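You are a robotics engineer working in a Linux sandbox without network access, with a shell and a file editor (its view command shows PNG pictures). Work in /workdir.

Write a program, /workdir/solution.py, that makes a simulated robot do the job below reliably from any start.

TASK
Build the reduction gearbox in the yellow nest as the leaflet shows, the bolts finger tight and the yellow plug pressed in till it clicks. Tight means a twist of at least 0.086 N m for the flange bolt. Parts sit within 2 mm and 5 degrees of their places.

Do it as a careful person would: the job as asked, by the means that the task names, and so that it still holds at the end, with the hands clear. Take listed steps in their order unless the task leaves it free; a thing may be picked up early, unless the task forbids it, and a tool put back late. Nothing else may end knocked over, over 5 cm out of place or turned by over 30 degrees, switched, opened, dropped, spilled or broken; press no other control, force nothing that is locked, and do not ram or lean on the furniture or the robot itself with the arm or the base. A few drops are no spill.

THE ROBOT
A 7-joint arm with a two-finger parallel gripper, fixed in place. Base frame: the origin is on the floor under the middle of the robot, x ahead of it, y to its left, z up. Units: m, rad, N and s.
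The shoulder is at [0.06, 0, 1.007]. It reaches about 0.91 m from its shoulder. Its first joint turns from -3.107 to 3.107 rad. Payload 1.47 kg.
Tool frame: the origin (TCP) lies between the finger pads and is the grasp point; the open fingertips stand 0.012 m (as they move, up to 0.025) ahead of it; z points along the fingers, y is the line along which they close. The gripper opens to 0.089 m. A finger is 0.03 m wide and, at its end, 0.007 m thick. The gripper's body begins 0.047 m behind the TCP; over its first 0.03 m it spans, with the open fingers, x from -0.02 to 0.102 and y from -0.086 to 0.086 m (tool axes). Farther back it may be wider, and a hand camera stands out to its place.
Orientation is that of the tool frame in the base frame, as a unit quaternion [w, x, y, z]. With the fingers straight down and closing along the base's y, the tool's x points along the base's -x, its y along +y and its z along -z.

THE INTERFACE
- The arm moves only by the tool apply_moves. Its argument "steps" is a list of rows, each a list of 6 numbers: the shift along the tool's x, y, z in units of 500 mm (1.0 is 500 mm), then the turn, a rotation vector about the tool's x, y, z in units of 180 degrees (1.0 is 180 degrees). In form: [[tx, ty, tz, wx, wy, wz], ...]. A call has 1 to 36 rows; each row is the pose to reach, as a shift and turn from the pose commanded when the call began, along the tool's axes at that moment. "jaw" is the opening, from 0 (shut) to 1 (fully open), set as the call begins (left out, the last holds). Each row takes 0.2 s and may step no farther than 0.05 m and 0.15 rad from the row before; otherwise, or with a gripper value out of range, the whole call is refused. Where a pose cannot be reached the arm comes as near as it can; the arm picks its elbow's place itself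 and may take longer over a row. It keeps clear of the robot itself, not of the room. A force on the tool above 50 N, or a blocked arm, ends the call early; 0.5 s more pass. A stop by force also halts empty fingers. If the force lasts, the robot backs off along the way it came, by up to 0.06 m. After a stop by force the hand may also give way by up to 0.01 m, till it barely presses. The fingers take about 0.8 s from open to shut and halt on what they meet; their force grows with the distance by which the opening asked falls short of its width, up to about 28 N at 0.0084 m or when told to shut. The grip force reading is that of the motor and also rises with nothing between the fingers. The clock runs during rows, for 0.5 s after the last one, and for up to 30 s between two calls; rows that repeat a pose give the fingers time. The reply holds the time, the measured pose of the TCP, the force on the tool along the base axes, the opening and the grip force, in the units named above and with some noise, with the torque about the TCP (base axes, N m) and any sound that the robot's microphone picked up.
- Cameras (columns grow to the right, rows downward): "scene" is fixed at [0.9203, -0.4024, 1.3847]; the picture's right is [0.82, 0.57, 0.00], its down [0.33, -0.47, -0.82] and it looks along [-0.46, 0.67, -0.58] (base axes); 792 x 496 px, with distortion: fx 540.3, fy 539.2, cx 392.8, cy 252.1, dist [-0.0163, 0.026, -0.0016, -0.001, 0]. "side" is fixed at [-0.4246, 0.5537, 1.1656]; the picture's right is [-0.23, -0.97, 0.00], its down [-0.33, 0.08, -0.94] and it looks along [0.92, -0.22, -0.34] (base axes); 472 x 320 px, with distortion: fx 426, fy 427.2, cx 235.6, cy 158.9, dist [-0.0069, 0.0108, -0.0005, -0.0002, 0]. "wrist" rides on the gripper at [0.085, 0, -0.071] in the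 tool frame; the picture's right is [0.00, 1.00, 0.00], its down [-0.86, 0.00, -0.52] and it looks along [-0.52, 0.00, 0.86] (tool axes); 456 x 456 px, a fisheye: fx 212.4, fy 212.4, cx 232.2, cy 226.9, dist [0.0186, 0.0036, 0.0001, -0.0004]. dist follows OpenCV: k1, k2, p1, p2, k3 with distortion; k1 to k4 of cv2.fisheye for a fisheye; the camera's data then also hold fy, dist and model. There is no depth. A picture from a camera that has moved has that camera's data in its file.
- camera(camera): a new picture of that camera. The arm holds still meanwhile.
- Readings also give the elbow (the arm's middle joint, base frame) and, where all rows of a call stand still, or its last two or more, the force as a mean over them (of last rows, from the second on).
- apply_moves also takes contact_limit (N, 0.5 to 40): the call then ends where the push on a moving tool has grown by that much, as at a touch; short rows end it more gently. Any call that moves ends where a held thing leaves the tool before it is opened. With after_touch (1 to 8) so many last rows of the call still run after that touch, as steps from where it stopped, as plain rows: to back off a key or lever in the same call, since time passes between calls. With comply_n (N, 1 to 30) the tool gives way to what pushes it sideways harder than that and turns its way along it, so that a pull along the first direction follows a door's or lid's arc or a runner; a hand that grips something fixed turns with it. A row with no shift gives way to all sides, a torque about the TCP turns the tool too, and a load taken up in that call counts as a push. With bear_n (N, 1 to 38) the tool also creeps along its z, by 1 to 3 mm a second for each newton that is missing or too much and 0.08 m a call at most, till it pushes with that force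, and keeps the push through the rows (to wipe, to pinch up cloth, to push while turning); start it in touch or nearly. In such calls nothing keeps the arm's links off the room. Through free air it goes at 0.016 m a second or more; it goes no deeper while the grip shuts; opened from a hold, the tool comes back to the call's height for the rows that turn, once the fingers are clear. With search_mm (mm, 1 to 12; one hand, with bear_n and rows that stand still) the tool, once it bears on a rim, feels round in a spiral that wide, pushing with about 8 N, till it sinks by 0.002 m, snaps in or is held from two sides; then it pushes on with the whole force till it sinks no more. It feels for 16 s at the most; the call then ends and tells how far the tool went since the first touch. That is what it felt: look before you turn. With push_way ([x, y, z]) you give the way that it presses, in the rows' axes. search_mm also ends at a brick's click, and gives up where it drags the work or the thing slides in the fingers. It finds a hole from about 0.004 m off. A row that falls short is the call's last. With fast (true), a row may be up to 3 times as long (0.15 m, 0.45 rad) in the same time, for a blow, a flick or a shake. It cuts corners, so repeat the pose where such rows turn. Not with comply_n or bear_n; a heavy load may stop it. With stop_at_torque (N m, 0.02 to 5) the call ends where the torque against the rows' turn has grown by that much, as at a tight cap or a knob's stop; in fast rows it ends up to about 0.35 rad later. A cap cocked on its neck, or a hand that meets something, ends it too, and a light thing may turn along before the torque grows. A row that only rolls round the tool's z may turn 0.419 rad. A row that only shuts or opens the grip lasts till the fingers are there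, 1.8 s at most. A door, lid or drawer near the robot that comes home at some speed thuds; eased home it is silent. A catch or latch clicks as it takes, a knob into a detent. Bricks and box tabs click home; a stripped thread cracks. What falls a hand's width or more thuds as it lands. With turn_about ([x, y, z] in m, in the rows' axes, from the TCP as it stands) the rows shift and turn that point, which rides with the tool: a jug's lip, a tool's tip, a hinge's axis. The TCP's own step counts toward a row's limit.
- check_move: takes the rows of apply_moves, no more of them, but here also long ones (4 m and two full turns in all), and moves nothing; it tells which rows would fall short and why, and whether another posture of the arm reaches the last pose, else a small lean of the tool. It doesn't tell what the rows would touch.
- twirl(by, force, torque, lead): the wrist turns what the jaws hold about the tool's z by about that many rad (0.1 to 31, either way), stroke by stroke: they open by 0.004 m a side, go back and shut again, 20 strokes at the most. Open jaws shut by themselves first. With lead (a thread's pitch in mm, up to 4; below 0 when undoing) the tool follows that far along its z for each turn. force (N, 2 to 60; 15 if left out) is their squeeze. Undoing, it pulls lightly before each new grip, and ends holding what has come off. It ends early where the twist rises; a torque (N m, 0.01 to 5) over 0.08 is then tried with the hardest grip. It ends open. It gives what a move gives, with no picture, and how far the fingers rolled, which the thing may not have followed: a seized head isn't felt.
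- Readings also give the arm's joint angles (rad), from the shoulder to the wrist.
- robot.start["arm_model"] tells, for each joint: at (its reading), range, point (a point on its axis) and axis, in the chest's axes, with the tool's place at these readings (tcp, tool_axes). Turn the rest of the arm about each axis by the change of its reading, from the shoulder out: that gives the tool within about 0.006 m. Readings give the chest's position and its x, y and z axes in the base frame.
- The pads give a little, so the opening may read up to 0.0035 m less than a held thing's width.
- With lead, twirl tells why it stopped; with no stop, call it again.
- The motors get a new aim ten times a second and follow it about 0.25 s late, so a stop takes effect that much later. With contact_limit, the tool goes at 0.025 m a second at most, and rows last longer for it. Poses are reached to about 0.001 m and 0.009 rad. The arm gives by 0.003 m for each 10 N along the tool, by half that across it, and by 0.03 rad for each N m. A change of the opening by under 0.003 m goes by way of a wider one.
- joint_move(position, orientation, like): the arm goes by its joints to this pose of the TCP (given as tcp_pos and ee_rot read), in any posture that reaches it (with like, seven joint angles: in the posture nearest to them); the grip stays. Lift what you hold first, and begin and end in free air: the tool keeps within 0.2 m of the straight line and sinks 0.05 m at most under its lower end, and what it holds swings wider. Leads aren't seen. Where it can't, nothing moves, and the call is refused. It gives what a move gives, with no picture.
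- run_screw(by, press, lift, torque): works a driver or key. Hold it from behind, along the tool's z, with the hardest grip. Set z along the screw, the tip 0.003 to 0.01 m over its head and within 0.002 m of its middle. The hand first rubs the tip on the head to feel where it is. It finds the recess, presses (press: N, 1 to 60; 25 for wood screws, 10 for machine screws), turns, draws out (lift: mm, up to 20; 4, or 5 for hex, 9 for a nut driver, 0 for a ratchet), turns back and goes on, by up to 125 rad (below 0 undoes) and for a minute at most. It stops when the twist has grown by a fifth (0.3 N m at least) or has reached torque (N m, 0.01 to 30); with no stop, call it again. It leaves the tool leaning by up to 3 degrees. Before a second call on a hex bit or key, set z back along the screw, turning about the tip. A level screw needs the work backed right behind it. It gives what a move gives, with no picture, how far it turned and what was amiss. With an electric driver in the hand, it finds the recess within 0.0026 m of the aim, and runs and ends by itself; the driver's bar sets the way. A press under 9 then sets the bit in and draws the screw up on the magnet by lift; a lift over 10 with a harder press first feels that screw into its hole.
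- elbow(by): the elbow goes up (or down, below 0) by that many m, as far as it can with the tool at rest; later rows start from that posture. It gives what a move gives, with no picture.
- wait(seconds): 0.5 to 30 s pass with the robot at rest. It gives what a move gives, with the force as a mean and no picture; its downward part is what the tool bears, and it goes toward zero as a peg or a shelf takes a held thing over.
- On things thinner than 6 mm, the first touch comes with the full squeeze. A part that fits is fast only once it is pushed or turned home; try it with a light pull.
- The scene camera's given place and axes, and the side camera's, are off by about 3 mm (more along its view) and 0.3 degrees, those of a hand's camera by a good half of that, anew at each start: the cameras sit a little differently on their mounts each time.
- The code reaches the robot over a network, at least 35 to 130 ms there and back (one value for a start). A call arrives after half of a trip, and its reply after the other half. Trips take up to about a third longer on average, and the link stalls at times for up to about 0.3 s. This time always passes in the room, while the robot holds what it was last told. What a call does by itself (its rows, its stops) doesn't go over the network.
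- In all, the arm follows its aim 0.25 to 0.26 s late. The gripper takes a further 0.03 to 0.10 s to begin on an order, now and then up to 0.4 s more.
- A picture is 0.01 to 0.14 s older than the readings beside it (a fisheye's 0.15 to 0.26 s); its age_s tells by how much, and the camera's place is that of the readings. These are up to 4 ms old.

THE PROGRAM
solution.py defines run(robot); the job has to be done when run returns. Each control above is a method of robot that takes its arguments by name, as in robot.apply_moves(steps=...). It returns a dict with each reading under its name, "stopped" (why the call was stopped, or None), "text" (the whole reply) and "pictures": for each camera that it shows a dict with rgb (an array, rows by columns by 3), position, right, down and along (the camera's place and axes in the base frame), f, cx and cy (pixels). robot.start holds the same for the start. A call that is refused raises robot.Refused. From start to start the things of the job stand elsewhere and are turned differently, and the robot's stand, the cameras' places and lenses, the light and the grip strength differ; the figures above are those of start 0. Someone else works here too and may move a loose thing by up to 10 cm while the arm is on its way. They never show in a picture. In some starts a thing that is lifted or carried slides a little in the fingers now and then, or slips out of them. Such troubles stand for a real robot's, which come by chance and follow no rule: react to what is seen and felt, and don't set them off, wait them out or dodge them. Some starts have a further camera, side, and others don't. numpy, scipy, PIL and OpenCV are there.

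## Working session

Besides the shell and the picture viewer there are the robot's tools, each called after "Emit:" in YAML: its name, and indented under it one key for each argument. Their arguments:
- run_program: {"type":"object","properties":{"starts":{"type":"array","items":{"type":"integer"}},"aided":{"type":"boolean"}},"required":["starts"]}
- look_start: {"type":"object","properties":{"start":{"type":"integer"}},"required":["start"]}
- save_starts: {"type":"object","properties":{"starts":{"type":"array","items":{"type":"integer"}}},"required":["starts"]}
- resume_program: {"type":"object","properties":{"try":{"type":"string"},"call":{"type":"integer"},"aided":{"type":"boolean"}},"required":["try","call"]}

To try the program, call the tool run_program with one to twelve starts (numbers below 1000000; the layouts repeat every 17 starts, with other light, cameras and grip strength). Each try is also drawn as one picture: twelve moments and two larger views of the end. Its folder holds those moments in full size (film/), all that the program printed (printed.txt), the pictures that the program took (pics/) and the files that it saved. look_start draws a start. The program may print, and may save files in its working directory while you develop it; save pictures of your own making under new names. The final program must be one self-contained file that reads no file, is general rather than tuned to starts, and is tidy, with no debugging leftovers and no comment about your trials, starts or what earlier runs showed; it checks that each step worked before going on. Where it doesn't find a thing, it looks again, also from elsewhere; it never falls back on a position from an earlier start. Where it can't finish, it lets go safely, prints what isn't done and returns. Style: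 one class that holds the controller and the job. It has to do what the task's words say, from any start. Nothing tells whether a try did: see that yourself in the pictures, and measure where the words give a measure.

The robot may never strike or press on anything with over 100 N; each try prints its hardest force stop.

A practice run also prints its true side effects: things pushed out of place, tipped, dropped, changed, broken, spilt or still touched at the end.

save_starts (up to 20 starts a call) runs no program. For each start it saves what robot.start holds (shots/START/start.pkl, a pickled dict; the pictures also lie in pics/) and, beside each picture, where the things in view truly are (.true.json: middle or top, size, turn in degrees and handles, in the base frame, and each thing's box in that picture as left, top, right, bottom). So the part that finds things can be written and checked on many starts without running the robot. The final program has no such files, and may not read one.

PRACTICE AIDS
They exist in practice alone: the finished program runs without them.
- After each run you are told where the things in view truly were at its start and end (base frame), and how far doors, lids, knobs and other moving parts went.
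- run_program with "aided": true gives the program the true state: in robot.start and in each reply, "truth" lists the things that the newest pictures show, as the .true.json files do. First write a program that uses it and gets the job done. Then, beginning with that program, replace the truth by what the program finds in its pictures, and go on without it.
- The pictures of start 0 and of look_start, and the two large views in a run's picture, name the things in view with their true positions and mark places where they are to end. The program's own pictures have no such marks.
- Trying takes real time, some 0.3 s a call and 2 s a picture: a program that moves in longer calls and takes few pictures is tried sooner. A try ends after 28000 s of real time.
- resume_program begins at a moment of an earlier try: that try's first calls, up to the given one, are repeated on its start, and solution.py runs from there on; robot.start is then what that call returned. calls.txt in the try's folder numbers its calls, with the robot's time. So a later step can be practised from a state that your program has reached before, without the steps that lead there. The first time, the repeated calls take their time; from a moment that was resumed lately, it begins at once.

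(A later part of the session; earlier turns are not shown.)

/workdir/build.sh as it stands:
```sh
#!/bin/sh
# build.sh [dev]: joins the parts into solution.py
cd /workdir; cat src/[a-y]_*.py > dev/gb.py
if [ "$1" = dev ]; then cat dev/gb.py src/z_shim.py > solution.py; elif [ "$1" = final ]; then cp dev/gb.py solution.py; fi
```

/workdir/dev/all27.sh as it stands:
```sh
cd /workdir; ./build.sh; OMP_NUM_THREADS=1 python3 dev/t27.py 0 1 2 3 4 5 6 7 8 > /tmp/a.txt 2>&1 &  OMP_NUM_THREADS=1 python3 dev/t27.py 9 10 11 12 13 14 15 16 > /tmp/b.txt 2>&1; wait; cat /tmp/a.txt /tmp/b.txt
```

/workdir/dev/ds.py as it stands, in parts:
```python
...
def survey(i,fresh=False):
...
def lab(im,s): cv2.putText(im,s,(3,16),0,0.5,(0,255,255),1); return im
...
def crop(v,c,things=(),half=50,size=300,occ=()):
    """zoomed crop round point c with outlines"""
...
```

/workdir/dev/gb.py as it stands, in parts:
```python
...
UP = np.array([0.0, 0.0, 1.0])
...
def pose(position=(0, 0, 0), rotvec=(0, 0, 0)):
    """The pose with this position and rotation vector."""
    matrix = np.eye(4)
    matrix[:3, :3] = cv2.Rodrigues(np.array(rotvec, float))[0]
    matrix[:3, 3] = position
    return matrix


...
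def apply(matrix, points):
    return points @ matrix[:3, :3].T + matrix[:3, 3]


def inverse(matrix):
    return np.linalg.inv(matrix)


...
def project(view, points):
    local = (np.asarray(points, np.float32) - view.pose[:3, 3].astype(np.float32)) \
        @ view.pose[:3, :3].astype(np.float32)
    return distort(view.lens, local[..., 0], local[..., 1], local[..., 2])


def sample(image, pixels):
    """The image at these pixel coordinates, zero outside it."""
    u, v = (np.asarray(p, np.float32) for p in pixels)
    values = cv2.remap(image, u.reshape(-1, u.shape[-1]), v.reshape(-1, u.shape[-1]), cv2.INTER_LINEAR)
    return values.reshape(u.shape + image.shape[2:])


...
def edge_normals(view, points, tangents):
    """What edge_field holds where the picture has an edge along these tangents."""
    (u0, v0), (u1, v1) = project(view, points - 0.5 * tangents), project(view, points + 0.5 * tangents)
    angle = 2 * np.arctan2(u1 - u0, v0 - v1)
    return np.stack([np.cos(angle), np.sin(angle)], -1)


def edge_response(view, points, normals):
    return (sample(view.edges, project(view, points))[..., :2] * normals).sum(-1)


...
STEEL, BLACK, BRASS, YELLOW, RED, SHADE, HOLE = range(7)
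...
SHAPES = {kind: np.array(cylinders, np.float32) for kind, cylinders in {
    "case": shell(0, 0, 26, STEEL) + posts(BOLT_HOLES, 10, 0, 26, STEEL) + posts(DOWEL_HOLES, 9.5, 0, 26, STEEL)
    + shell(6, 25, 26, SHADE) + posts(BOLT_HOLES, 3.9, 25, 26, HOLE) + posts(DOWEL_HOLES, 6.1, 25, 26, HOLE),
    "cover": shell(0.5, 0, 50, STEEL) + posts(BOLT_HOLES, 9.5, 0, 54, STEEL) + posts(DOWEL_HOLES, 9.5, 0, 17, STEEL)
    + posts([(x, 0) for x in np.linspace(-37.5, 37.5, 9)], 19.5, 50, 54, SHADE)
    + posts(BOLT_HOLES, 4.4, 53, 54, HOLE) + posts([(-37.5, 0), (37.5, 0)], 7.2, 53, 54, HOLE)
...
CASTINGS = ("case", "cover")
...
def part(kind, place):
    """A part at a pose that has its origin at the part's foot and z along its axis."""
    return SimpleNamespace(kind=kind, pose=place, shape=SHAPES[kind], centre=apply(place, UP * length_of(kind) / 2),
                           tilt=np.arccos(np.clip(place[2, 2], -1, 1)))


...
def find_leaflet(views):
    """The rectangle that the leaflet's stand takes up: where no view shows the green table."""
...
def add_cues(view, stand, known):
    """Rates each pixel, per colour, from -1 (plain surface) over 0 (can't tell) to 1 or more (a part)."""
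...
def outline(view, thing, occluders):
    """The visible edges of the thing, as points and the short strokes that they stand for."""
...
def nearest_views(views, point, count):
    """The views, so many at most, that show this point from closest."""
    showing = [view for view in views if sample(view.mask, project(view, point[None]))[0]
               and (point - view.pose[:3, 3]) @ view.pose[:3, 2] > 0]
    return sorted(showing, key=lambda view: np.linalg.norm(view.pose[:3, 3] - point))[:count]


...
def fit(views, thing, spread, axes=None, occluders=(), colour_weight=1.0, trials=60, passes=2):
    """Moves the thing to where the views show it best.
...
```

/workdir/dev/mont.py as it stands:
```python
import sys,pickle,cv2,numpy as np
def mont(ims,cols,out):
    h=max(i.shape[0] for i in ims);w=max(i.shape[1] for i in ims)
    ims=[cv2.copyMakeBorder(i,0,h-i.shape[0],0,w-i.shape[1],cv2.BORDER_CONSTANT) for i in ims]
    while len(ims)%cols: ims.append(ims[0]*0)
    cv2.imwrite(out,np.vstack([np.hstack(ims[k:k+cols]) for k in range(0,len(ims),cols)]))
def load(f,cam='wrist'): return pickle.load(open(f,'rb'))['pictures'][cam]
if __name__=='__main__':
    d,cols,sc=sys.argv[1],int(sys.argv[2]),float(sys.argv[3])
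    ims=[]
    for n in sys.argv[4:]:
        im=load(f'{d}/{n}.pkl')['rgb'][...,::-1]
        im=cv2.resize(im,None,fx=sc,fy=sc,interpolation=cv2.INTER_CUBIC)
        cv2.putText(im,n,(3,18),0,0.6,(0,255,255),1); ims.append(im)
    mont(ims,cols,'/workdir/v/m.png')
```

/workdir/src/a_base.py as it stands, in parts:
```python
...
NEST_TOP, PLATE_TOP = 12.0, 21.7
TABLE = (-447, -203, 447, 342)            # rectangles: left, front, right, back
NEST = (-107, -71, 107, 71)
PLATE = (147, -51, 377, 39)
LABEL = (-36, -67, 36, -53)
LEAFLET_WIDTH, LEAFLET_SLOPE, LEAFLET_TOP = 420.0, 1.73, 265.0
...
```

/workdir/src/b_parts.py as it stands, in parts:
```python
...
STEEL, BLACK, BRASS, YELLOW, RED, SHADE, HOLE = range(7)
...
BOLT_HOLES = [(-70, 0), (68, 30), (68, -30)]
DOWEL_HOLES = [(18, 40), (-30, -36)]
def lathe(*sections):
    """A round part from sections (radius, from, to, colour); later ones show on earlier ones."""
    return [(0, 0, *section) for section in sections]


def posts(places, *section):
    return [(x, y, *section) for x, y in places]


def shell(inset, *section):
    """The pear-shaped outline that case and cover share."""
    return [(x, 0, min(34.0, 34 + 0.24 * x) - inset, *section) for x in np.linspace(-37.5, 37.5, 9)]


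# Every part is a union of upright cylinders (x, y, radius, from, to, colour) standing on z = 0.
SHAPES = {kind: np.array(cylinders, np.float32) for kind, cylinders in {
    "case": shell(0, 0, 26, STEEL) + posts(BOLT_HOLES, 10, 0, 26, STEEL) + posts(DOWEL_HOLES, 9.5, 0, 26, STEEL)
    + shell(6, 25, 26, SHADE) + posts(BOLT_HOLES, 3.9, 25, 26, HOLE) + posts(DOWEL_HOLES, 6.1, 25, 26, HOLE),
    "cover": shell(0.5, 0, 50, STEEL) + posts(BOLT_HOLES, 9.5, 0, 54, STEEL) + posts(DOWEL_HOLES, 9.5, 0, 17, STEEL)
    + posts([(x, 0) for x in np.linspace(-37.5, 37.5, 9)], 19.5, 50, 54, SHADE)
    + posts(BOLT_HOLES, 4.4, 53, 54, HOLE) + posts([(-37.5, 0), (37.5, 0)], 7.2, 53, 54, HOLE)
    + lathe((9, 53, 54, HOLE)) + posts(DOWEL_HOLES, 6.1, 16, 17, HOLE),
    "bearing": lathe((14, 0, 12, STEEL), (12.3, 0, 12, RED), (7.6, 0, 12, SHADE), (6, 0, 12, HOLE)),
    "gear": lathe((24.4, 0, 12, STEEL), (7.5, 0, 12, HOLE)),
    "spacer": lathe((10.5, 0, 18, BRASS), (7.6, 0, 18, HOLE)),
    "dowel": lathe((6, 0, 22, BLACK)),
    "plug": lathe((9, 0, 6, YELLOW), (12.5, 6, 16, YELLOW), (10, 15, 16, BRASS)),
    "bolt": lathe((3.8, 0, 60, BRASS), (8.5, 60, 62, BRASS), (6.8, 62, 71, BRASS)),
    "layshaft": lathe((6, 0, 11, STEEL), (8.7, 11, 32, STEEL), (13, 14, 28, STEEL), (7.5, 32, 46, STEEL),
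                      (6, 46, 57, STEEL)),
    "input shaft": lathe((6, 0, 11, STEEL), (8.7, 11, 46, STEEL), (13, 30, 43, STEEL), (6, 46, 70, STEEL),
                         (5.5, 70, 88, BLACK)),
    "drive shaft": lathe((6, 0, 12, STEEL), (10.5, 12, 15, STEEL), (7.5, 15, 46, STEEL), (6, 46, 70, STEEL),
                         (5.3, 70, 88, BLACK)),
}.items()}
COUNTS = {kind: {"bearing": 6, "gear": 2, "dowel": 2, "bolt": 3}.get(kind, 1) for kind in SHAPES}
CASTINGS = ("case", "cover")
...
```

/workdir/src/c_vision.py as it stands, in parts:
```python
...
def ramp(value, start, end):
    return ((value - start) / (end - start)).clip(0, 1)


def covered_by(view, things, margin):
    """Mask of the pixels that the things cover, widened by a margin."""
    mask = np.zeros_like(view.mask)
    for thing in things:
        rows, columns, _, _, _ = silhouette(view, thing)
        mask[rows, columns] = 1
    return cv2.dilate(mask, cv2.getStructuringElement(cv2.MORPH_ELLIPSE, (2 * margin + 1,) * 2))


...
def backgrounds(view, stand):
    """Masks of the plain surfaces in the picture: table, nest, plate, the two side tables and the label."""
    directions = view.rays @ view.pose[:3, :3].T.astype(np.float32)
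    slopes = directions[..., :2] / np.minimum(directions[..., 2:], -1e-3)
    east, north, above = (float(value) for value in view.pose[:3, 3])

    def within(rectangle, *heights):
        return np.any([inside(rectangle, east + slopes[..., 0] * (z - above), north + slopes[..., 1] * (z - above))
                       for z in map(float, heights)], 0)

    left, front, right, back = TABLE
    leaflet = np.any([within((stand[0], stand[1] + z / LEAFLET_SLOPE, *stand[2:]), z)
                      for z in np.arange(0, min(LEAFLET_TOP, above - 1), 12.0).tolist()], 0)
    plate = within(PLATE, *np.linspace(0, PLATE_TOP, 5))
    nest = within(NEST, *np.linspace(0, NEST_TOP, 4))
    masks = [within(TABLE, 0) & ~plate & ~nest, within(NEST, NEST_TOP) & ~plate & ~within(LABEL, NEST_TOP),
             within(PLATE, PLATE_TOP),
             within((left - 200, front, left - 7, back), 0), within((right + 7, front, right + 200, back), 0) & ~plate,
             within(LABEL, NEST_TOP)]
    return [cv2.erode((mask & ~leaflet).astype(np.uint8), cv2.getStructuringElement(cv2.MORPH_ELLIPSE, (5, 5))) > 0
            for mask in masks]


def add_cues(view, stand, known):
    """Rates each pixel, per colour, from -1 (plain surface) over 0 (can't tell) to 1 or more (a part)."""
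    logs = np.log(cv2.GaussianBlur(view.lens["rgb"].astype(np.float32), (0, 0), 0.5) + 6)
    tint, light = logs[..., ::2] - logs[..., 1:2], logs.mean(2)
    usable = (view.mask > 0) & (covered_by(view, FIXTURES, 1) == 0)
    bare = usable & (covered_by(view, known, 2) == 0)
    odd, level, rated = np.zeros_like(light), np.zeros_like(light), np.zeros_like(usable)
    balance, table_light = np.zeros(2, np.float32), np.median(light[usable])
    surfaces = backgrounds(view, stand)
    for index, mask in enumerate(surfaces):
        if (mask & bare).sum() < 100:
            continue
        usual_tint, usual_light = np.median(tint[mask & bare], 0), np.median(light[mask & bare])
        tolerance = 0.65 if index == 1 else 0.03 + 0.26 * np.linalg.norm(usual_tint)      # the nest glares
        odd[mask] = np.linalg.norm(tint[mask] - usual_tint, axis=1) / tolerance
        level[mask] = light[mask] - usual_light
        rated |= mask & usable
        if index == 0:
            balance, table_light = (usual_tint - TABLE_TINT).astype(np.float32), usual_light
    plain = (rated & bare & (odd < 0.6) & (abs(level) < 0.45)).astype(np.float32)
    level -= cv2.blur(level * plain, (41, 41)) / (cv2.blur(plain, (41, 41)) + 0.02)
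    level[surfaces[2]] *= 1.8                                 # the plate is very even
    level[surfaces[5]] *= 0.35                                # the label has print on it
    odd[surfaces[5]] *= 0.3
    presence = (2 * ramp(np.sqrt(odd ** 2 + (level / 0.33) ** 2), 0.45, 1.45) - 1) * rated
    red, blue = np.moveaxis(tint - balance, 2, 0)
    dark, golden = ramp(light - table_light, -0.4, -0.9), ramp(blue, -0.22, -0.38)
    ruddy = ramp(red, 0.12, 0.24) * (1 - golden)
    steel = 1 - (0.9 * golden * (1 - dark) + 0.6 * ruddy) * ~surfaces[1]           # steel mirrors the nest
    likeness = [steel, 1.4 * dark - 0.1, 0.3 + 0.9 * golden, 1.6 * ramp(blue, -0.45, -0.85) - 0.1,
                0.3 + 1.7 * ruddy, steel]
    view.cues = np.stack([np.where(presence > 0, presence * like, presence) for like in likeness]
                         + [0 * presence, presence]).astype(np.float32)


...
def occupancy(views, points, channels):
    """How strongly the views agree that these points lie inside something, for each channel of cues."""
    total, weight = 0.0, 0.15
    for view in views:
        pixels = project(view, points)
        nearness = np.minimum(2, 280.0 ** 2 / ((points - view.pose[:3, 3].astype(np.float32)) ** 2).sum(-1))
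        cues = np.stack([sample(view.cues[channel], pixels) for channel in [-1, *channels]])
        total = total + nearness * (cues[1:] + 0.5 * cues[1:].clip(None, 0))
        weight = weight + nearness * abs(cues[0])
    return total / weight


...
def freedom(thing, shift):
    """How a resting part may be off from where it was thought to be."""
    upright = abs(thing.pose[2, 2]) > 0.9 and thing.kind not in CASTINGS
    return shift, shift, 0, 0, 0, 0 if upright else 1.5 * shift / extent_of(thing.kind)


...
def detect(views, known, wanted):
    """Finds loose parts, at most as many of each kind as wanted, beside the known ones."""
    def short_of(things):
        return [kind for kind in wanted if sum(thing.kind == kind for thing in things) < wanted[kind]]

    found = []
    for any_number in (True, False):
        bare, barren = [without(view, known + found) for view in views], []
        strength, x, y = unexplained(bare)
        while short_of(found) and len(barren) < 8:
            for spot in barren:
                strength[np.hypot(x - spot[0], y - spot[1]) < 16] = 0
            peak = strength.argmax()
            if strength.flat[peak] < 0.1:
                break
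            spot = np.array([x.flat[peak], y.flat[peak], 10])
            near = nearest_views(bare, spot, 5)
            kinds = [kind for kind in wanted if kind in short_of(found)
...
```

```bash
cd /workdir; D=1 OMP_NUM_THREADS=1 python3 dev/t27.py 13 | tail -18; cat > dev/t29.py <<'E'
from ds import *
F,m,V=survey(13); c=np.array([-17.96,-58.85,23.]); N=nearest_views(V,c,6); st=find_leaflet(V)
for v in N: add_cues(v,st,[])
b=fit(N,part('dowel',pose(c-11*UP)),(1,1,0,0,0,0)); print(b.score,b.colour,b.edges)
out=[crop(v,c,[b]) for v in N]
for v in N:
    q=v.cues[BLACK]; w=SimpleNamespace(**vars(v)); w.lens=dict(v.lens,rgb=(np.dstack([(q/1.3).clip(0,1),q.clip(0,1),(-q).clip(0,1)*.6])*255).astype(np.uint8)); out.append(crop(w,c))
mont(out,6,'v/m.png')
E
python3 dev/t29.py
```

```text
    [-27.  76.] 0.00 bearing t90 29 c0.33 e0.22
    [ 246. -113.] 0.00 dowel t0 500 c0.77 e0.51 | dowel t90 66 c0.36 e0.12 | dowel t90 58 c0.35 e0.12
    [84. 91.] 0.00 bolt t0 1270 c1.12 e0.38 | bolt t180 637 c0.83 e0.15 | bolt t86 -131 c0.29 e0.02
    [-84.  76.] 0.00 
    [-207.    1.] 0.00 drive shaft t94 96 c0.41 e0.05 | drive shaft t94 83 c0.39 e0.06 | layshaft t90 14 c0.38 e-0.01
    [291. -83.] 0.00 bolt t0 1811 c1.03 e0.46 | bolt t180 804 c0.74 e0.16
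    [ 318. -152.] 0.00 bolt t0 1339 c0.97 e0.46 | bolt t180 651 c0.70 e0.20
    [-225.    1.] 0.00 drive shaft t94 96 c0.41 e0.05 | drive shaft t94 83 c0.39 e0.06 | layshaft t90 14 c0.38 e-0.01
    [-102.   76.] 0.00 
    [-138.   34.] 0.00 
    [-138.   52.] 0.00 
    [-9. 76.] 0.00 
    [-27.  76.] 0.00 
    [-84.  76.] 0.00 
    [-207.    1.] 0.00 
    [-225.    1.] 0.00 
    [-102.   76.] 0.00 
13 (-252.0, 124.0) t 1.5 20.4 err mean 0.63 max 1.60 min c 0.55 e 0.57 s 500 missing {'dowel': 1} bad [('dowel', array([-17.96, -58.85,  23.  ]), 0, array([263.02, -55.26, -12.  ]))] []
189.46687511239622 0.20899696742282234 0.4535355195704299
```

View /workdir/v/m.png

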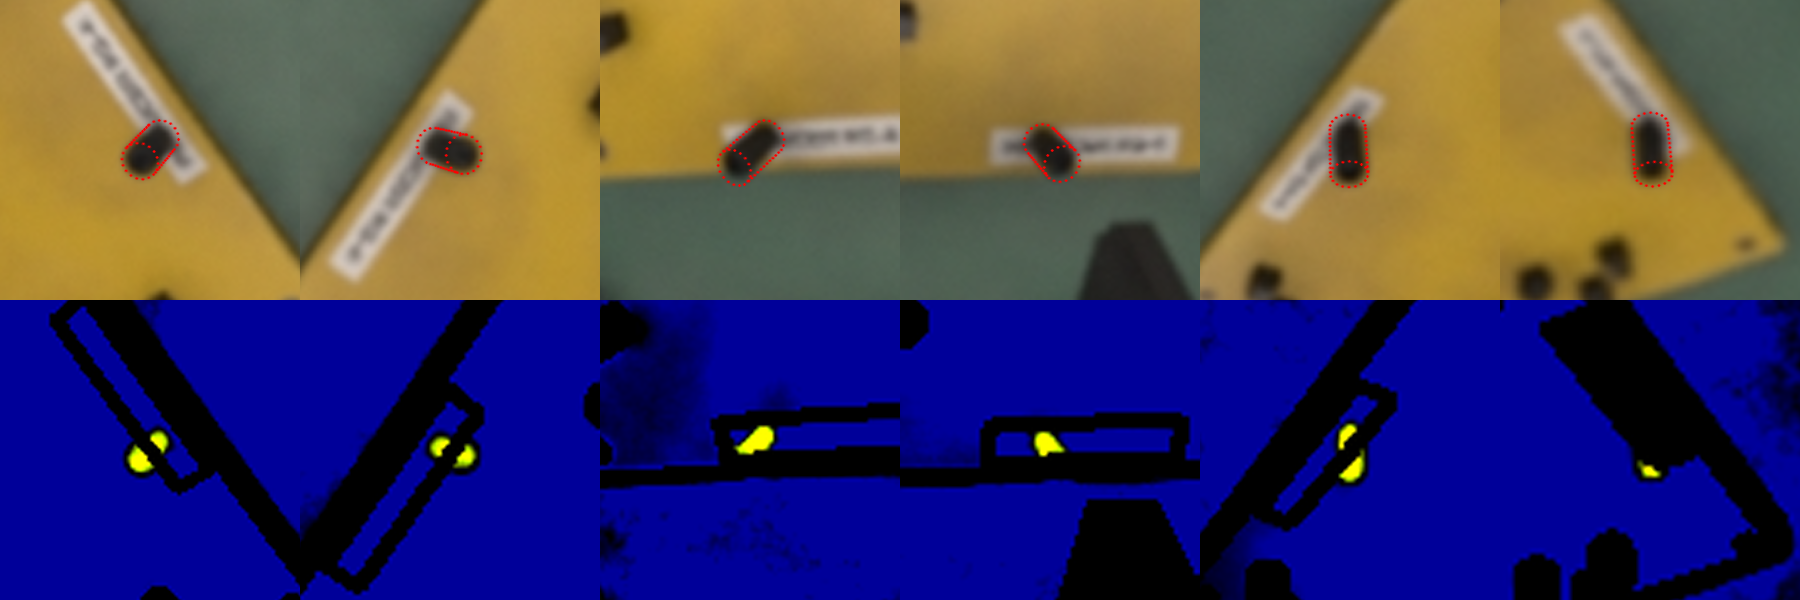

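```bash
cd /workdir; python3 - <<'E'
s=open('src/c_vision.py').read()
a=s.index('    masks = [within(TABLE, 0)'); b=s.index('def add_cues(')
s=s[:a]+'''    masks = [within(TABLE, 0) & ~plate & ~nest, within(NEST, NEST_TOP) & ~plate, within(PLATE, PLATE_TOP),
             within((left - 200, front, left - 7, back), 0), within((right + 7, front, right + 200, back), 0) & ~plate]
    return [cv2.erode((mask & ~leaflet).astype(np.uint8), disc(2)) > 0 for mask in masks], within(LABEL, NEST_TOP)


'''+s[b:]
s=s.replace("table, nest, plate, the two side tables and the label","table, nest, plate and the two side tables; and the label")
s=s.replace('"""Masks of the plain surfaces in the picture: table, nest, plate and the two side tables; and the label."""','"""Masks of the plain surfaces (table, nest, plate and the two side tables) and of the nest\'s label."""')
s=s.replace("    surfaces = backgrounds(view, stand)\n","    surfaces, label = backgrounds(view, stand)\n")
s=s.replace("    level[surfaces[5]] *= 0.35                                # the label has print on it\n    odd[surfaces[5]] *= 0.3\n","    level[label], odd[label] = 0.7 * level[label].clip(None, 0), 0\n")
s=s.replace("dark, golden = ramp(light - table_light, -0.4, -0.9), ramp(blue, -0.22, -0.38)","dark, golden = ramp(np.minimum(level, light - table_light), -0.3, -0.8), ramp(blue, -0.22, -0.38)")
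s=s.replace("cv2.dilate(mask, cv2.getStructuringElement(cv2.MORPH_ELLIPSE, (2 * margin + 1,) * 2))","cv2.dilate(mask, disc(margin))")
s=s.replace("def covered_by(",'''def disc(radius):
    return cv2.getStructuringElement(cv2.MORPH_ELLIPSE, (2 * radius + 1,) * 2)


def covered_by(''')
s=s.replace("total, weight = 0.0, 0.15","total, weight = 0.0, 0.5").replace("len(barren) < 8","len(barren) < 12")
open('src/c_vision.py','w').write(s)
s=open('src/a_base.py').read()
s=s.replace("LABEL = (-36, -67, 36, -53)","LABEL = (-38, -69, 38, -51)")
open('src/a_base.py','w').write(s)
E
./build.sh; cat > dev/t30.py <<'E'
from ds import *
def ef(rgb,mask,g,fl=3.0):
    x=cv2.GaussianBlur((rgb.astype(np.float32)/255)**g,(0,0),0.6)
    k=255/g/(cv2.GaussianBlur(x,(0,0),2.0).mean(2,keepdims=True)+1e-3)**(1-1/g)
    dx,dy=cv2.Scharr(x,-1,1,0)/32*k,cv2.Scharr(x,-1,0,1)/32*k
    xx,yy,xy=(dx*dx).mean(2),(dy*dy).mean(2),(dx*dy).mean(2); st=np.sqrt(xx+yy)
    sc=mask/((st+1e-3)*(cv2.dilate(st,np.ones((3,3)))+fl))
    return np.dstack([(xx-yy)*sc,2*xy*sc,mask]).astype(np.float32)
R={}
for i in range(0,17,2):
    F,m,V=survey(i); T=[part(k,p) for k,p in pickle.load(open(f'data/found{i}.pkl','rb'))]
    for g in (0.6,1,1.6,2.2):
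        for v in V: v.edges=ef(v.lens['rgb'],v.mask,g)
        for t in T:
            if t.tilt>.1: continue
            N=nearest_views(V,t.centre,5); a=fit(N,t,freedom(t,.5),colour_weight=0,passes=1)
            b=[fit([v],t,freedom(t,.7),colour_weight=0,passes=1) for v in N[:2] if v.pose[2,3]>.8*np.linalg.norm(v.pose[:3,3]-t.centre)]
            R.setdefault(t.kind,{}).setdefault(g,[]).extend([(a.edges,np.linalg.norm(x.centre-a.centre)) for x in b])
for k in R: print('%12s'%k,*[np.r_[np.mean(R[k][g],0),np.percentile(np.array(R[k][g])[:,1],90)] for g in R[k]])
E
time python3 dev/t30.py
```

```text
        case [0.58 0.55 0.56] [0.58 0.55 0.56] [0.58 0.55 0.56] [0.58 0.55 0.53]
       cover [0.48 0.51 0.7 ] [0.48 0.52 0.73] [0.48 0.53 0.7 ] [0.48 0.52 0.64]
     bearing [0.45 0.5  1.02] [0.45 0.5  1.  ] [0.45 0.47 0.9 ] [0.44 0.44 0.81]
        gear [0.58 0.76 0.98] [0.57 0.76 0.98] [0.57 0.76 1.02] [0.56 0.77 1.  ]
      spacer [0.63 0.23 0.4 ] [0.63 0.22 0.38] [0.62 0.22 0.43] [0.62 0.22 0.41]
       dowel [0.48 0.83 1.27] [0.48 0.84 1.21] [0.49 0.79 1.21] [0.49 0.77 1.19]
        plug [0.58 0.36 0.53] [0.57 0.35 0.44] [0.55 0.33 0.45] [0.54 0.31 0.43]
        bolt [0.44 0.57 1.05] [0.44 0.55 1.04] [0.43 0.53 0.98] [0.43 0.52 1.  ]
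    layshaft [0.31 0.93 1.29] [0.31 0.93 1.29] [0.31 0.93 1.31] [0.31 0.82 1.27]
 input shaft [0.38 0.53 0.92] [0.38 0.52 0.91] [0.38 0.54 0.9 ] [0.37 0.53 0.96]
 drive shaft [0.52 0.28 0.49] [0.52 0.29 0.49] [0.52 0.3  0.5 ] [0.52 0.3  0.49]
real	0m52.832s
user	0m52.713s
sys	0m0.302s
```

```bash
cd /workdir; cat > dev/t31.py <<'E'
from ds import *
import gb
I={}
for i in range(17):
    F,m,V=survey(i); T=[part(k,p) for k,p in pickle.load(open(f'data/found{i}.pkl','rb'))]
    for v in V: v.rays=V[0].rays
    for t in T:
        if t.tilt>.1: continue
        N=nearest_views(V,t.centre,4 if t.kind!='bearing' else 2); I.setdefault(t.kind,[]).append((t,N))
for k in sys.argv[1:]:
    S=SHAPES[k]; groups={}
    for j,c in enumerate(S): groups.setdefault((j if k not in CASTINGS else 0,round(float(c[2]),1) if abs(c[1])>0 or c[0]==-70 or c[5]==HOLE or k not in CASTINGS else 0,*c[3:]),[]).append(j)
    print(k)
    for key,js in groups.items():
        for name,zi in (('bot',3),('top',4),('side',None)):
            dr,dz=np.meshgrid(np.arange(-2,2.01,.2),np.arange(-3,3.01,.25)); tot=0;n=0
            for t,N in I[k]:
                for v in N:
                    p,s=outline(v,t,()); L=apply(inverse(t.pose),p); sel=np.zeros(len(p),bool); rad=np.zeros((len(p),3))
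                    for j in js:
                        d=L[:,:2]-S[j,:2]; on=abs(np.hypot(*d.T)-S[j,2])<.01
                        on&=(abs(L[:,2]-S[j,zi])<.01)&(abs(s[:,2])<.1) if zi else (abs(s[:,2])>1)&(L[:,2]>S[j,3])&(L[:,2]<S[j,4])
                        sel|=on; rad[on,:2]=d[on]/S[j,2]
                    if sel.sum()<2: continue
                    nm=edge_normals(v,p[sel],s[sel]); R=rad[sel]@t.pose[:3,:3].T
                    tot=tot+edge_response(v,p[sel]+dr[...,None,None]*R+dz[...,None,None]*UP*(zi is not None),nm).sum(-1); n+=sel.sum()
            if n>100:
                b=tot.argmax(); print('   ',S[js[0],2:],len(js),name,'n',n,'now %.2f best %.2f dr %.1f dz %.2f'%(tot[12,10]/n,tot.max()/n,dr.flat[b],dz.flat[b]*(zi is not None)))
E
(OMP_NUM_THREADS=1 python3 dev/t31.py case cover bearing > /tmp/a.txt 2>&1 &  OMP_NUM_THREADS=1 python3 dev/t31.py gear spacer dowel plug bolt layshaft "input shaft" "drive shaft" > /tmp/b.txt 2>&1; wait; cat /tmp/a.txt /tmp/b.txt)
```

```text
case
    [25.  0. 26.  0.] 9 bot n 1943 now 0.27 best 0.28 dr -0.8 dz -2.25
    [25.  0. 26.  0.] 9 top n 5672 now 0.66 best 0.67 dr 0.2 dz 0.25
    [25.  0. 26.  0.] 9 side n 1128 now 0.57 best 0.58 dr -0.2 dz -0.00
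    [10.  0. 26.  0.] 3 bot n 939 now 0.32 best 0.32 dr -0.2 dz -0.50
    [10.  0. 26.  0.] 3 top n 2799 now 0.66 best 0.66 dr -0.0 dz 0.25
    [10.  0. 26.  0.] 3 side n 1930 now 0.37 best 0.37 dr -0.2 dz -0.00
    [ 9.5  0.  26.   0. ] 2 bot n 585 now 0.28 best 0.29 dr -0.0 dz -0.75
    [ 9.5  0.  26.   0. ] 2 top n 1768 now 0.59 best 0.62 dr 0.4 dz 0.25
    [ 9.5  0.  26.   0. ] 2 side n 1335 now 0.36 best 0.37 dr 0.2 dz -0.00
    [19. 25. 26.  5.] 9 top n 5826 now 0.64 best 0.69 dr 0.6 dz 0.00
    [ 3.9 25.  26.   6. ] 3 top n 1336 now 0.72 best 0.72 dr -0.2 dz 0.00
    [ 6.1 25.  26.   6. ] 2 top n 1470 now 0.73 best 0.74 dr -0.4 dz 0.25
cover
    [24.5  0.  50.   0. ] 9 bot n 1622 now 0.32 best 0.34 dr -0.6 dz -1.75
    [24.5  0.  50.   0. ] 9 top n 6026 now 0.27 best 0.40 dr -1.0 dz -3.00
    [24.5  0.  50.   0. ] 9 side n 2304 now 0.56 best 0.56 dr -0.0 dz -0.00
    [ 9.5  0.  54.   0. ] 3 bot n 825 now 0.26 best 0.27 dr 0.4 dz -0.25
    [ 9.5  0.  54.   0. ] 3 top n 3004 now 0.72 best 0.72 dr -0.0 dz 0.25
    [ 9.5  0.  54.   0. ] 3 side n 3856 now 0.29 best 0.29 dr 0.2 dz -0.00
    [ 9.5  0.  17.   0. ] 2 bot n 485 now 0.33 best 0.35 dr -2.0 dz 3.00
    [ 9.5  0.  17.   0. ] 2 top n 1242 now 0.42 best 0.61 dr 0.4 dz -3.00
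    [ 9.5  0.  17.   0. ] 2 side n 679 now 0.51 best 0.52 dr 0.2 dz -0.00
    [19.5 50.  54.   5. ] 9 bot n 2215 now 0.41 best 0.66 dr -0.4 dz 3.00
    [19.5 50.  54.   5. ] 9 top n 6160 now 0.54 best 0.55 dr -0.0 dz 0.25
    [19.5 50.  54.   5. ] 9 side n 309 now 0.33 best 0.35 dr -0.4 dz -0.00
    [ 4.4 53.  54.   6. ] 3 top n 1430 now 0.74 best 0.76 dr -0.2 dz 0.25
    [ 7.2 53.  54.   6. ] 2 top n 1770 now 0.81 best 0.82 dr -0.2 dz 0.25
    [ 9. 53. 54.  6.] 1 top n 1074 now 0.82 best 0.83 dr -0.2 dz 0.50
    [ 6.1 16.  17.   6. ] 2 top n 849 now 0.38 best 0.64 dr -0.4 dz -3.00
bearing
    [14.  0. 12.  0.] 1 bot n 3888 now 0.48 best 0.49 dr -0.6 dz -1.25
    [14.  0. 12.  0.] 1 top n 8663 now 0.57 best 0.59 dr 0.2 dz -0.75
    [14.  0. 12.  0.] 1 side n 2386 now 0.46 best 0.46 dr -0.0 dz -0.00
    [12.3  0.  12.   4. ] 1 top n 7664 now 0.44 best 0.59 dr 2.0 dz -0.75
    [ 7.6  0.  12.   5. ] 1 top n 4651 now 0.37 best 0.66 dr -2.0 dz -0.75
    [ 6.  0. 12.  6.] 1 top n 3645 now 0.62 best 0.66 dr -0.4 dz -0.75
gear
    [24.4  0.  12.   0. ] 1 bot n 4448 now 0.59 best 0.63 dr 2.0 dz 3.00
    [24.4  0.  12.   0. ] 1 top n 9978 now 0.53 best 0.56 dr -0.6 dz 0.00
    [24.4  0.  12.   0. ] 1 side n 1564 now 0.41 best 0.49 dr 2.0 dz -0.00
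    [ 7.5  0.  12.   6. ] 1 top n 3069 now 0.65 best 0.67 dr -0.0 dz -0.75
spacer
    [10.5  0.  18.   2. ] 1 bot n 994 now 0.63 best 0.63 dr -0.0 dz 0.50
    [10.5  0.  18.   2. ] 1 top n 2142 now 0.60 best 0.61 dr 0.2 dz 0.00
    [10.5  0.  18.   2. ] 1 side n 1175 now 0.43 best 0.43 dr 0.2 dz -0.00
    [ 7.6  0.  18.   6. ] 1 top n 1544 now 0.70 best 0.73 dr -0.4 dz 0.00
dowel
    [ 6.  0. 22.  1.] 1 bot n 1108 now 0.54 best 0.67 dr -0.8 dz 1.25
    [ 6.  0. 22.  1.] 1 top n 2182 now 0.34 best 0.47 dr -0.6 dz -1.75
    [ 6.  0. 22.  1.] 1 side n 2699 now 0.70 best 0.73 dr -0.4 dz -0.00
plug
    [9. 0. 6. 3.] 1 bot n 267 now 0.42 best 0.52 dr 0.8 dz 3.00
    [12.5  6.  16.   3. ] 1 bot n 1231 now 0.51 best 0.52 dr -0.6 dz 0.00
    [12.5  6.  16.   3. ] 1 top n 2548 now 0.68 best 0.71 dr 0.4 dz -0.25
    [12.5  6.  16.   3. ] 1 side n 655 now 0.61 best 0.61 dr 0.2 dz -0.00
    [10. 15. 16.  2.] 1 top n 2033 now 0.47 best 0.61 dr 2.0 dz -2.25
bolt
    [ 3.8  0.  60.   2. ] 1 bot n 1103 now 0.40 best 0.40 dr -0.0 dz 0.00
    [ 3.8  0.  60.   2. ] 1 side n 9432 now 0.49 best 0.49 dr -0.0 dz -0.00
    [ 8.5 60.  62.   2. ] 1 bot n 2449 now 0.31 best 0.36 dr 0.4 dz 2.00
    [ 8.5 60.  62.   2. ] 1 top n 3467 now 0.35 best 0.37 dr 0.4 dz 0.00
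    [ 8.5 60.  62.   2. ] 1 side n 368 now 0.43 best 0.45 dr 0.4 dz -0.00
    [ 6.8 62.  71.   2. ] 1 top n 3905 now 0.55 best 0.58 dr -0.6 dz 0.25
    [ 6.8 62.  71.   2. ] 1 side n 1501 now 0.22 best 0.38 dr 1.8 dz -0.00
layshaft
    [ 6.  0. 11.  0.] 1 bot n 318 now 0.40 best 0.47 dr -0.6 dz 1.25
    [ 8.7 11.  32.   0. ] 1 top n 1020 now 0.26 best 0.29 dr -0.8 dz 0.00
    [ 8.7 11.  32.   0. ] 1 side n 108 now 0.28 best 0.32 dr -0.6 dz -0.00
    [13. 14. 28.  0.] 1 bot n 1113 now 0.48 best 0.51 dr 0.2 dz 2.00
    [13. 14. 28.  0.] 1 top n 1865 now 0.31 best 0.34 dr -0.8 dz -0.25
    [13. 14. 28.  0.] 1 side n 803 now 0.46 best 0.50 dr 0.6 dz -0.00
    [ 7.5 32.  46.   0. ] 1 top n 902 now 0.08 best 0.19 dr -2.0 dz 1.00
    [ 7.5 32.  46.   0. ] 1 side n 792 now 0.28 best 0.28 dr 0.2 dz -0.00
    [ 6. 46. 57.  0.] 1 top n 978 now 0.45 best 0.54 dr -1.0 dz 0.25
    [ 6. 46. 57.  0.] 1 side n 542 now 0.20 best 0.22 dr -0.6 dz -0.00
input shaft
    [ 6.  0. 11.  0.] 1 bot n 479 now 0.44 best 0.50 dr -0.6 dz 0.75
    [ 8.7 11.  46.   0. ] 1 bot n 742 now 0.60 best 0.63 dr -0.4 dz 0.25
    [ 8.7 11.  46.   0. ] 1 top n 1249 now 0.17 best 0.28 dr -2.0 dz 2.00
    [ 8.7 11.  46.   0. ] 1 side n 388 now 0.57 best 0.57 dr -0.2 dz -0.00
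    [13. 30. 43.  0.] 1 bot n 1189 now 0.32 best 0.38 dr 0.4 dz 3.00
    [13. 30. 43.  0.] 1 top n 2069 now 0.31 best 0.36 dr -1.0 dz 0.00
    [13. 30. 43.  0.] 1 side n 742 now 0.50 best 0.56 dr 0.6 dz -0.00
    [ 6. 46. 70.  0.] 1 top n 677 now 0.44 best 0.59 dr -0.6 dz 0.75
    [ 6. 46. 70.  0.] 1 side n 1468 now 0.31 best 0.32 dr -0.2 dz -0.00
    [ 5.5 70.  88.   1. ] 1 bot n 520 now 0.57 best 0.62 dr -0.2 dz 0.75
    [ 5.5 70.  88.   1. ] 1 top n 959 now 0.25 best 0.44 dr -1.2 dz -1.00
    [ 5.5 70.  88.   1. ] 1 side n 1052 now 0.65 best 0.65 dr -0.2 dz -0.00
drive shaft
    [ 6.  0. 12.  0.] 1 bot n 288 now 0.29 best 0.36 dr -0.4 dz 3.00
    [10.5 12.  15.   0. ] 1 bot n 1032 now 0.75 best 0.79 dr -0.0 dz 1.25
    [10.5 12.  15.   0. ] 1 top n 1577 now 0.71 best 0.77 dr -0.0 dz -1.75
    [10.5 12.  15.   0. ] 1 side n 136 now 0.78 best 0.78 dr -0.0 dz -0.00
    [ 7.5 15.  46.   0. ] 1 top n 1064 now 0.28 best 0.33 dr -1.6 dz 2.00
    [ 7.5 15.  46.   0. ] 1 side n 2040 now 0.39 best 0.39 dr 0.2 dz -0.00
    [ 6. 46. 70.  0.] 1 top n 758 now 0.45 best 0.65 dr -0.8 dz 1.25
    [ 6. 46. 70.  0.] 1 side n 1616 now 0.45 best 0.46 dr -0.2 dz -0.00
    [ 5.3 70.  88.   1. ] 1 bot n 531 now 0.60 best 0.68 dr -0.2 dz 1.00
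    [ 5.3 70.  88.   1. ] 1 top n 864 now 0.47 best 0.51 dr -0.0 dz -1.00
    [ 5.3 70.  88.   1. ] 1 side n 1070 now 0.77 best 0.77 dr -0.2 dz -0.00
```

```bash
cd /workdir; python3 - <<'E'
s=open('src/b_parts.py').read()
a=s.index('SHAPES = {'); b=s.index('COUNTS =')
s=s[:a]+'''SHAPES = {kind: np.array(cylinders, np.float32) for kind, cylinders in {
    "case": shell(0, 0, 26, STEEL) + posts(BOLT_HOLES, 10, 0, 26, STEEL) + posts(DOWEL_HOLES, 9.8, 0, 26, STEEL)
    + shell(5.5, 25, 26, SHADE) + posts(BOLT_HOLES, 3.8, 25, 26, HOLE) + posts(DOWEL_HOLES, 5.8, 25, 26, HOLE),
    "cover": shell(0.7, 0, 46, STEEL) + posts(BOLT_HOLES, 9.5, 0, 54, STEEL) + posts(DOWEL_HOLES, 9.8, 0, 13, STEEL)
    + posts([(x, 0) for x in np.linspace(-37.5, 37.5, 9)], 19.4, 46, 54, STEEL)
    + posts(BOLT_HOLES, 4.2, 53, 54, HOLE) + posts([(-37.5, 0), (37.5, 0)], 7, 53, 54, HOLE)
    + lathe((8.8, 53, 54, HOLE)) + posts(DOWEL_HOLES, 5.8, 12, 13, HOLE),
    "bearing": lathe((14, 0, 11.4, STEEL), (12.1, 0, 11.4, RED), (7.8, 0, 11.4, SHADE), (5.7, 0, 11.4, HOLE)),
    "gear": lathe((24.4, 0, 11.5, STEEL), (7.5, 0, 11.5, HOLE)),
    "spacer": lathe((10.6, 0, 18, BRASS), (7.3, 0, 18, HOLE)),
    "dowel": lathe((5.6, 0.6, 21, BLACK)),
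    "plug": lathe((9, 0, 6, YELLOW), (12.6, 6, 16, YELLOW), (10, 15, 16, BRASS)),
    "bolt": lathe((3.8, 0, 60.5, BRASS), (8.9, 60.5, 62, BRASS), (6.4, 62, 71, BRASS)),
    "layshaft": lathe((5.7, 0.5, 11, STEEL), (8.3, 11, 32, STEEL), (12.8, 15, 28, STEEL), (7.5, 32, 45, STEEL),
                      (5.2, 45, 57, STEEL)),
    "input shaft": lathe((5.7, 0.5, 11, STEEL), (8.4, 11, 46, STEEL), (12.8, 31, 43, STEEL), (5.7, 46, 70.5, STEEL),
                         (5.1, 70.5, 87.5, BLACK)),
    "drive shaft": lathe((5.7, 0.5, 12, STEEL), (10.5, 12, 14, STEEL), (7.5, 14, 45, STEEL), (5.6, 45, 71, STEEL),
                         (5.2, 71, 87.5, BLACK)),
}.items()}
'''+s[b:]
open('src/b_parts.py','w').write(s)
E
./build.sh; (OMP_NUM_THREADS=1 python3 dev/t31.py cover > /tmp/c.txt 2>&1; cat /tmp/c.txt); sh dev/all27.sh
```

```text
cover
    [24.3  0.  46.   0. ] 9 bot n 1635 now 0.31 best 0.33 dr -0.4 dz -1.75
    [24.3  0.  46.   0. ] 9 top n 5793 now 0.40 best 0.53 dr -0.0 dz -3.00
    [24.3  0.  46.   0. ] 9 side n 1985 now 0.56 best 0.56 dr -0.0 dz -0.00
    [ 9.5  0.  54.   0. ] 3 bot n 841 now 0.25 best 0.26 dr 0.4 dz -0.25
    [ 9.5  0.  54.   0. ] 3 top n 3004 now 0.72 best 0.72 dr -0.0 dz 0.25
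    [ 9.5  0.  54.   0. ] 3 side n 4250 now 0.27 best 0.27 dr 0.2 dz -0.00
    [ 9.8  0.  13.   0. ] 2 bot n 518 now 0.30 best 0.34 dr -2.0 dz 3.00
    [ 9.8  0.  13.   0. ] 2 top n 1329 now 0.66 best 0.67 dr 0.2 dz -0.75
    [ 9.8  0.  13.   0. ] 2 side n 455 now 0.50 best 0.50 dr -0.2 dz -0.00
    [19.4 46.  54.   0. ] 9 top n 6158 now 0.54 best 0.55 dr -0.0 dz 0.25
    [19.4 46.  54.   0. ] 9 side n 929 now 0.33 best 0.35 dr -0.4 dz -0.00
    [ 4.2 53.  54.   6. ] 3 top n 1270 now 0.75 best 0.76 dr -0.0 dz 0.25
    [ 7. 53. 54.  6.] 2 top n 1651 now 0.82 best 0.82 dr -0.0 dz 0.25
    [ 8.8 53.  54.   6. ] 1 top n 1072 now 0.83 best 0.83 dr -0.0 dz 0.50
    [ 5.8 12.  13.   6. ] 2 top n 867 now 0.69 best 0.70 dr -0.0 dz -0.50
0 (-212.0, 142.0) t 1.3 16.0 err mean 0.66 max 1.58 min c 0.63 e 0.58 s 566 missing {} bad [] []
1 (-212.0, 144.0) t 1.3 20.6 err mean 0.58 max 2.00 min c 0.80 e 0.64 s 738 missing {} bad [] []
2 (-212.0, 140.0) t 1.3 16.2 err mean 0.50 max 0.90 min c 0.82 e 0.63 s 401 missing {} bad [] []
3 (-218.0, 130.0) t 1.2 15.2 err mean 0.48 max 0.79 min c 0.74 e 0.60 s 395 missing {} bad [] []
4 (-214.0, 144.0) t 1.2 14.9 err mean 0.52 max 0.97 min c 0.72 e 0.60 s 594 missing {} bad [] []
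5 (-268.0, 138.0) t 1.2 15.0 err mean 0.43 max 1.06 min c 0.73 e 0.56 s 625 missing {} bad [] []
6 (-214.0, 142.0) t 1.4 14.8 err mean 0.50 max 0.92 min c 0.67 e 0.53 s 669 missing {} bad [] []
7 (-214.0, 144.0) t 1.3 16.0 err mean 0.56 max 0.96 min c 0.79 e 0.61 s 717 missing {} bad [] []
8 (-212.0, 142.0) t 1.4 14.7 err mean 0.51 max 0.82 min c 0.73 e 0.54 s 574 missing {} bad [] []
9 (-214.0, 144.0) t 1.3 14.9 err mean 0.50 max 1.12 min c 0.72 e 0.60 s 774 missing {} bad [] []
10 (-214.0, 142.0) t 1.1 16.1 err mean 0.52 max 0.88 min c 0.76 e 0.44 s 468 missing {} bad [] [('dowel', 90), ('layshaft', 90)]
11 (-212.0, 142.0) t 1.4 16.0 err mean 0.41 max 0.73 min c 0.69 e 0.63 s 497 missing {} bad [] []
12 (-214.0, 140.0) t 1.2 14.8 err mean 0.44 max 0.83 min c 0.79 e 0.52 s 445 missing {} bad [] [('layshaft', 90)]
13 (-252.0, 124.0) t 1.1 19.5 err mean 0.52 max 1.34 min c 0.68 e 0.58 s 507 missing {} bad [] []
14 (-214.0, 142.0) t 1.2 16.0 err mean 0.55 max 1.43 min c 0.88 e 0.62 s 754 missing {} bad [] []
15 (-178.0, 140.0) t 1.2 14.7 err mean 0.49 max 1.18 min c 0.46 e 0.50 s 422 missing {} bad [] [('dowel', 90), ('input shaft', 90)]
16 (-218.0, 136.0) t 1.2 14.8 err mean 0.42 max 0.91 min c 0.68 e 0.59 s 537 missing {} bad [] []
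```

```bash
cd /workdir; sed -i 's/"cover": shell(0.7, 0, 46, STEEL)/"cover": shell(0.7, 0, 43, STEEL)/; s/posts(DOWEL_HOLES, 9.8, 0, 13, STEEL)/posts(DOWEL_HOLES, 9.8, 0, 12.4, STEEL)/; s/19.4, 46, 54, STEEL/19.4, 43, 54, STEEL/; s/posts(DOWEL_HOLES, 5.8, 12, 13, HOLE)/posts(DOWEL_HOLES, 5.8, 11.4, 12.4, HOLE)/' src/b_parts.py
cat runs/006_start0/solution.py; ls runs | tail -3; ls runs/006_start0; python3 - <<'E'
import pickle,glob
f=sorted(glob.glob('/workdir/runs/*/*_hand.pkl'))[-1]; r=pickle.load(open(f,'rb')); print(f,r.keys(),r['text'][:600])
E
```

```text
import sys,time,os
sys.path.insert(0,'/workdir/dev')
from lib import *
from t4 import rough
SURVEY=[(-0.42,-0.05,0.28,30,0),(-0.2,-0.17,0.23,30,0),(0.02,-0.17,0.27,30,0),(0.25,0.0,0.24,20,10),
        (0.36,0.06,0.27,-90,-15),(0.13,0.03,0.23,-90,0),(-0.12,0.03,0.27,-90,-15),(-0.33,0.06,0.23,-90,0),
        (-0.25,0.0,0.27,160,10),(0.0,-0.17,0.23,150,0),(0.22,-0.17,0.27,150,0),(0.44,-0.05,0.24,150,0)]
def run(robot):
    a=Arm(robot); t0=time.time()
    b=rough(robot.start['pictures']['scene']); c=np.array(b[1:3]);y=np.radians(b[5])
    if np.array([-np.sin(y),np.cos(y)])@c<0:y+=np.pi
    U=np.array([np.cos(y),np.sin(y)]);V=np.array([-np.sin(y),np.cos(y)])
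    views=[]
    for u,v,h,hd,pit in SURVEY:
        cam=np.array([*(c+u*U+v*V),0.73+h])
        for _ in range(60):
            yaw=y+np.radians(hd)
            for _ in range(2):
                R=down(yaw,np.radians(pit)); p=cam-R@CAM
                rel=(yaw-azim(p))%(2*np.pi); yaw=azim(p)+np.clip(rel,0.45,2*np.pi-0.45)
            R=down(yaw,np.radians(pit)); p=cam-R@CAM
            if reach(p,R)<0.625: break
            d=p-SH; cam[:2]-=0.01*d[:2]/np.linalg.norm(d[:2])
        travel(a,p,R,0,hold=4)
        pic=a.pic('wrist'); pic['tcp']=a.p; pic['quat']=a.last['ee_rot']; pic['joints']=a.last['joint angles']; pic['cmd']=(a.cp,a.cR); views.append(pic)
    pickle.dump(dict(views=views,c=c,yaw=y),open('survey.pkl','wb'))
    print(round(time.time()-t0),a.last['clock'])
015_start6
016_start6
017_start6
calls.txt
film.png
printed.txt
solution.py
survey.pkl
/workdir/runs/017_start6/t2_hand.pkl dict_keys(['stopped', 'text', 'taken', 'truth', 'pictures']) taken
```

```bash
cd /workdir; cat > dev/t32.py <<'E'
from ds import *
def ortho(v,P):
    px=project(v,P); d=np.linalg.norm(P-v.pose[:3,3],axis=2)
    return sample(v.lens['rgb'],px).astype(np.float32),sample(v.mask,px)/d**8
out=[]
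for i in (0,3,5,9,11,13,15,16):
  F,m,V=survey(i)
  for x0,x1 in ((-760,-380),(380,760)):
    A=0;W=0;s=1.7
    x,y=np.meshgrid(np.arange(x0,x1,s),np.arange(380,-260,-s)); P=np.dstack([x,y,0*x])
    for v in V:
        im,w=ortho(v,P); A=A+im*w[...,None]; W=W+w
    im=(A/(W[...,None]+1e-30)).astype(np.uint8)[...,::-1].copy()
    for q in (-447,-500,-600,447,500,600): cv2.line(im,(int((q-x0)/s),0),(int((q-x0)/s),500),(0,0,255),1)
    out.append(lab(im,str(i)))
mont(out,8,'v/m.png')
E
python3 dev/t32.py
```

```text
(no output)
```

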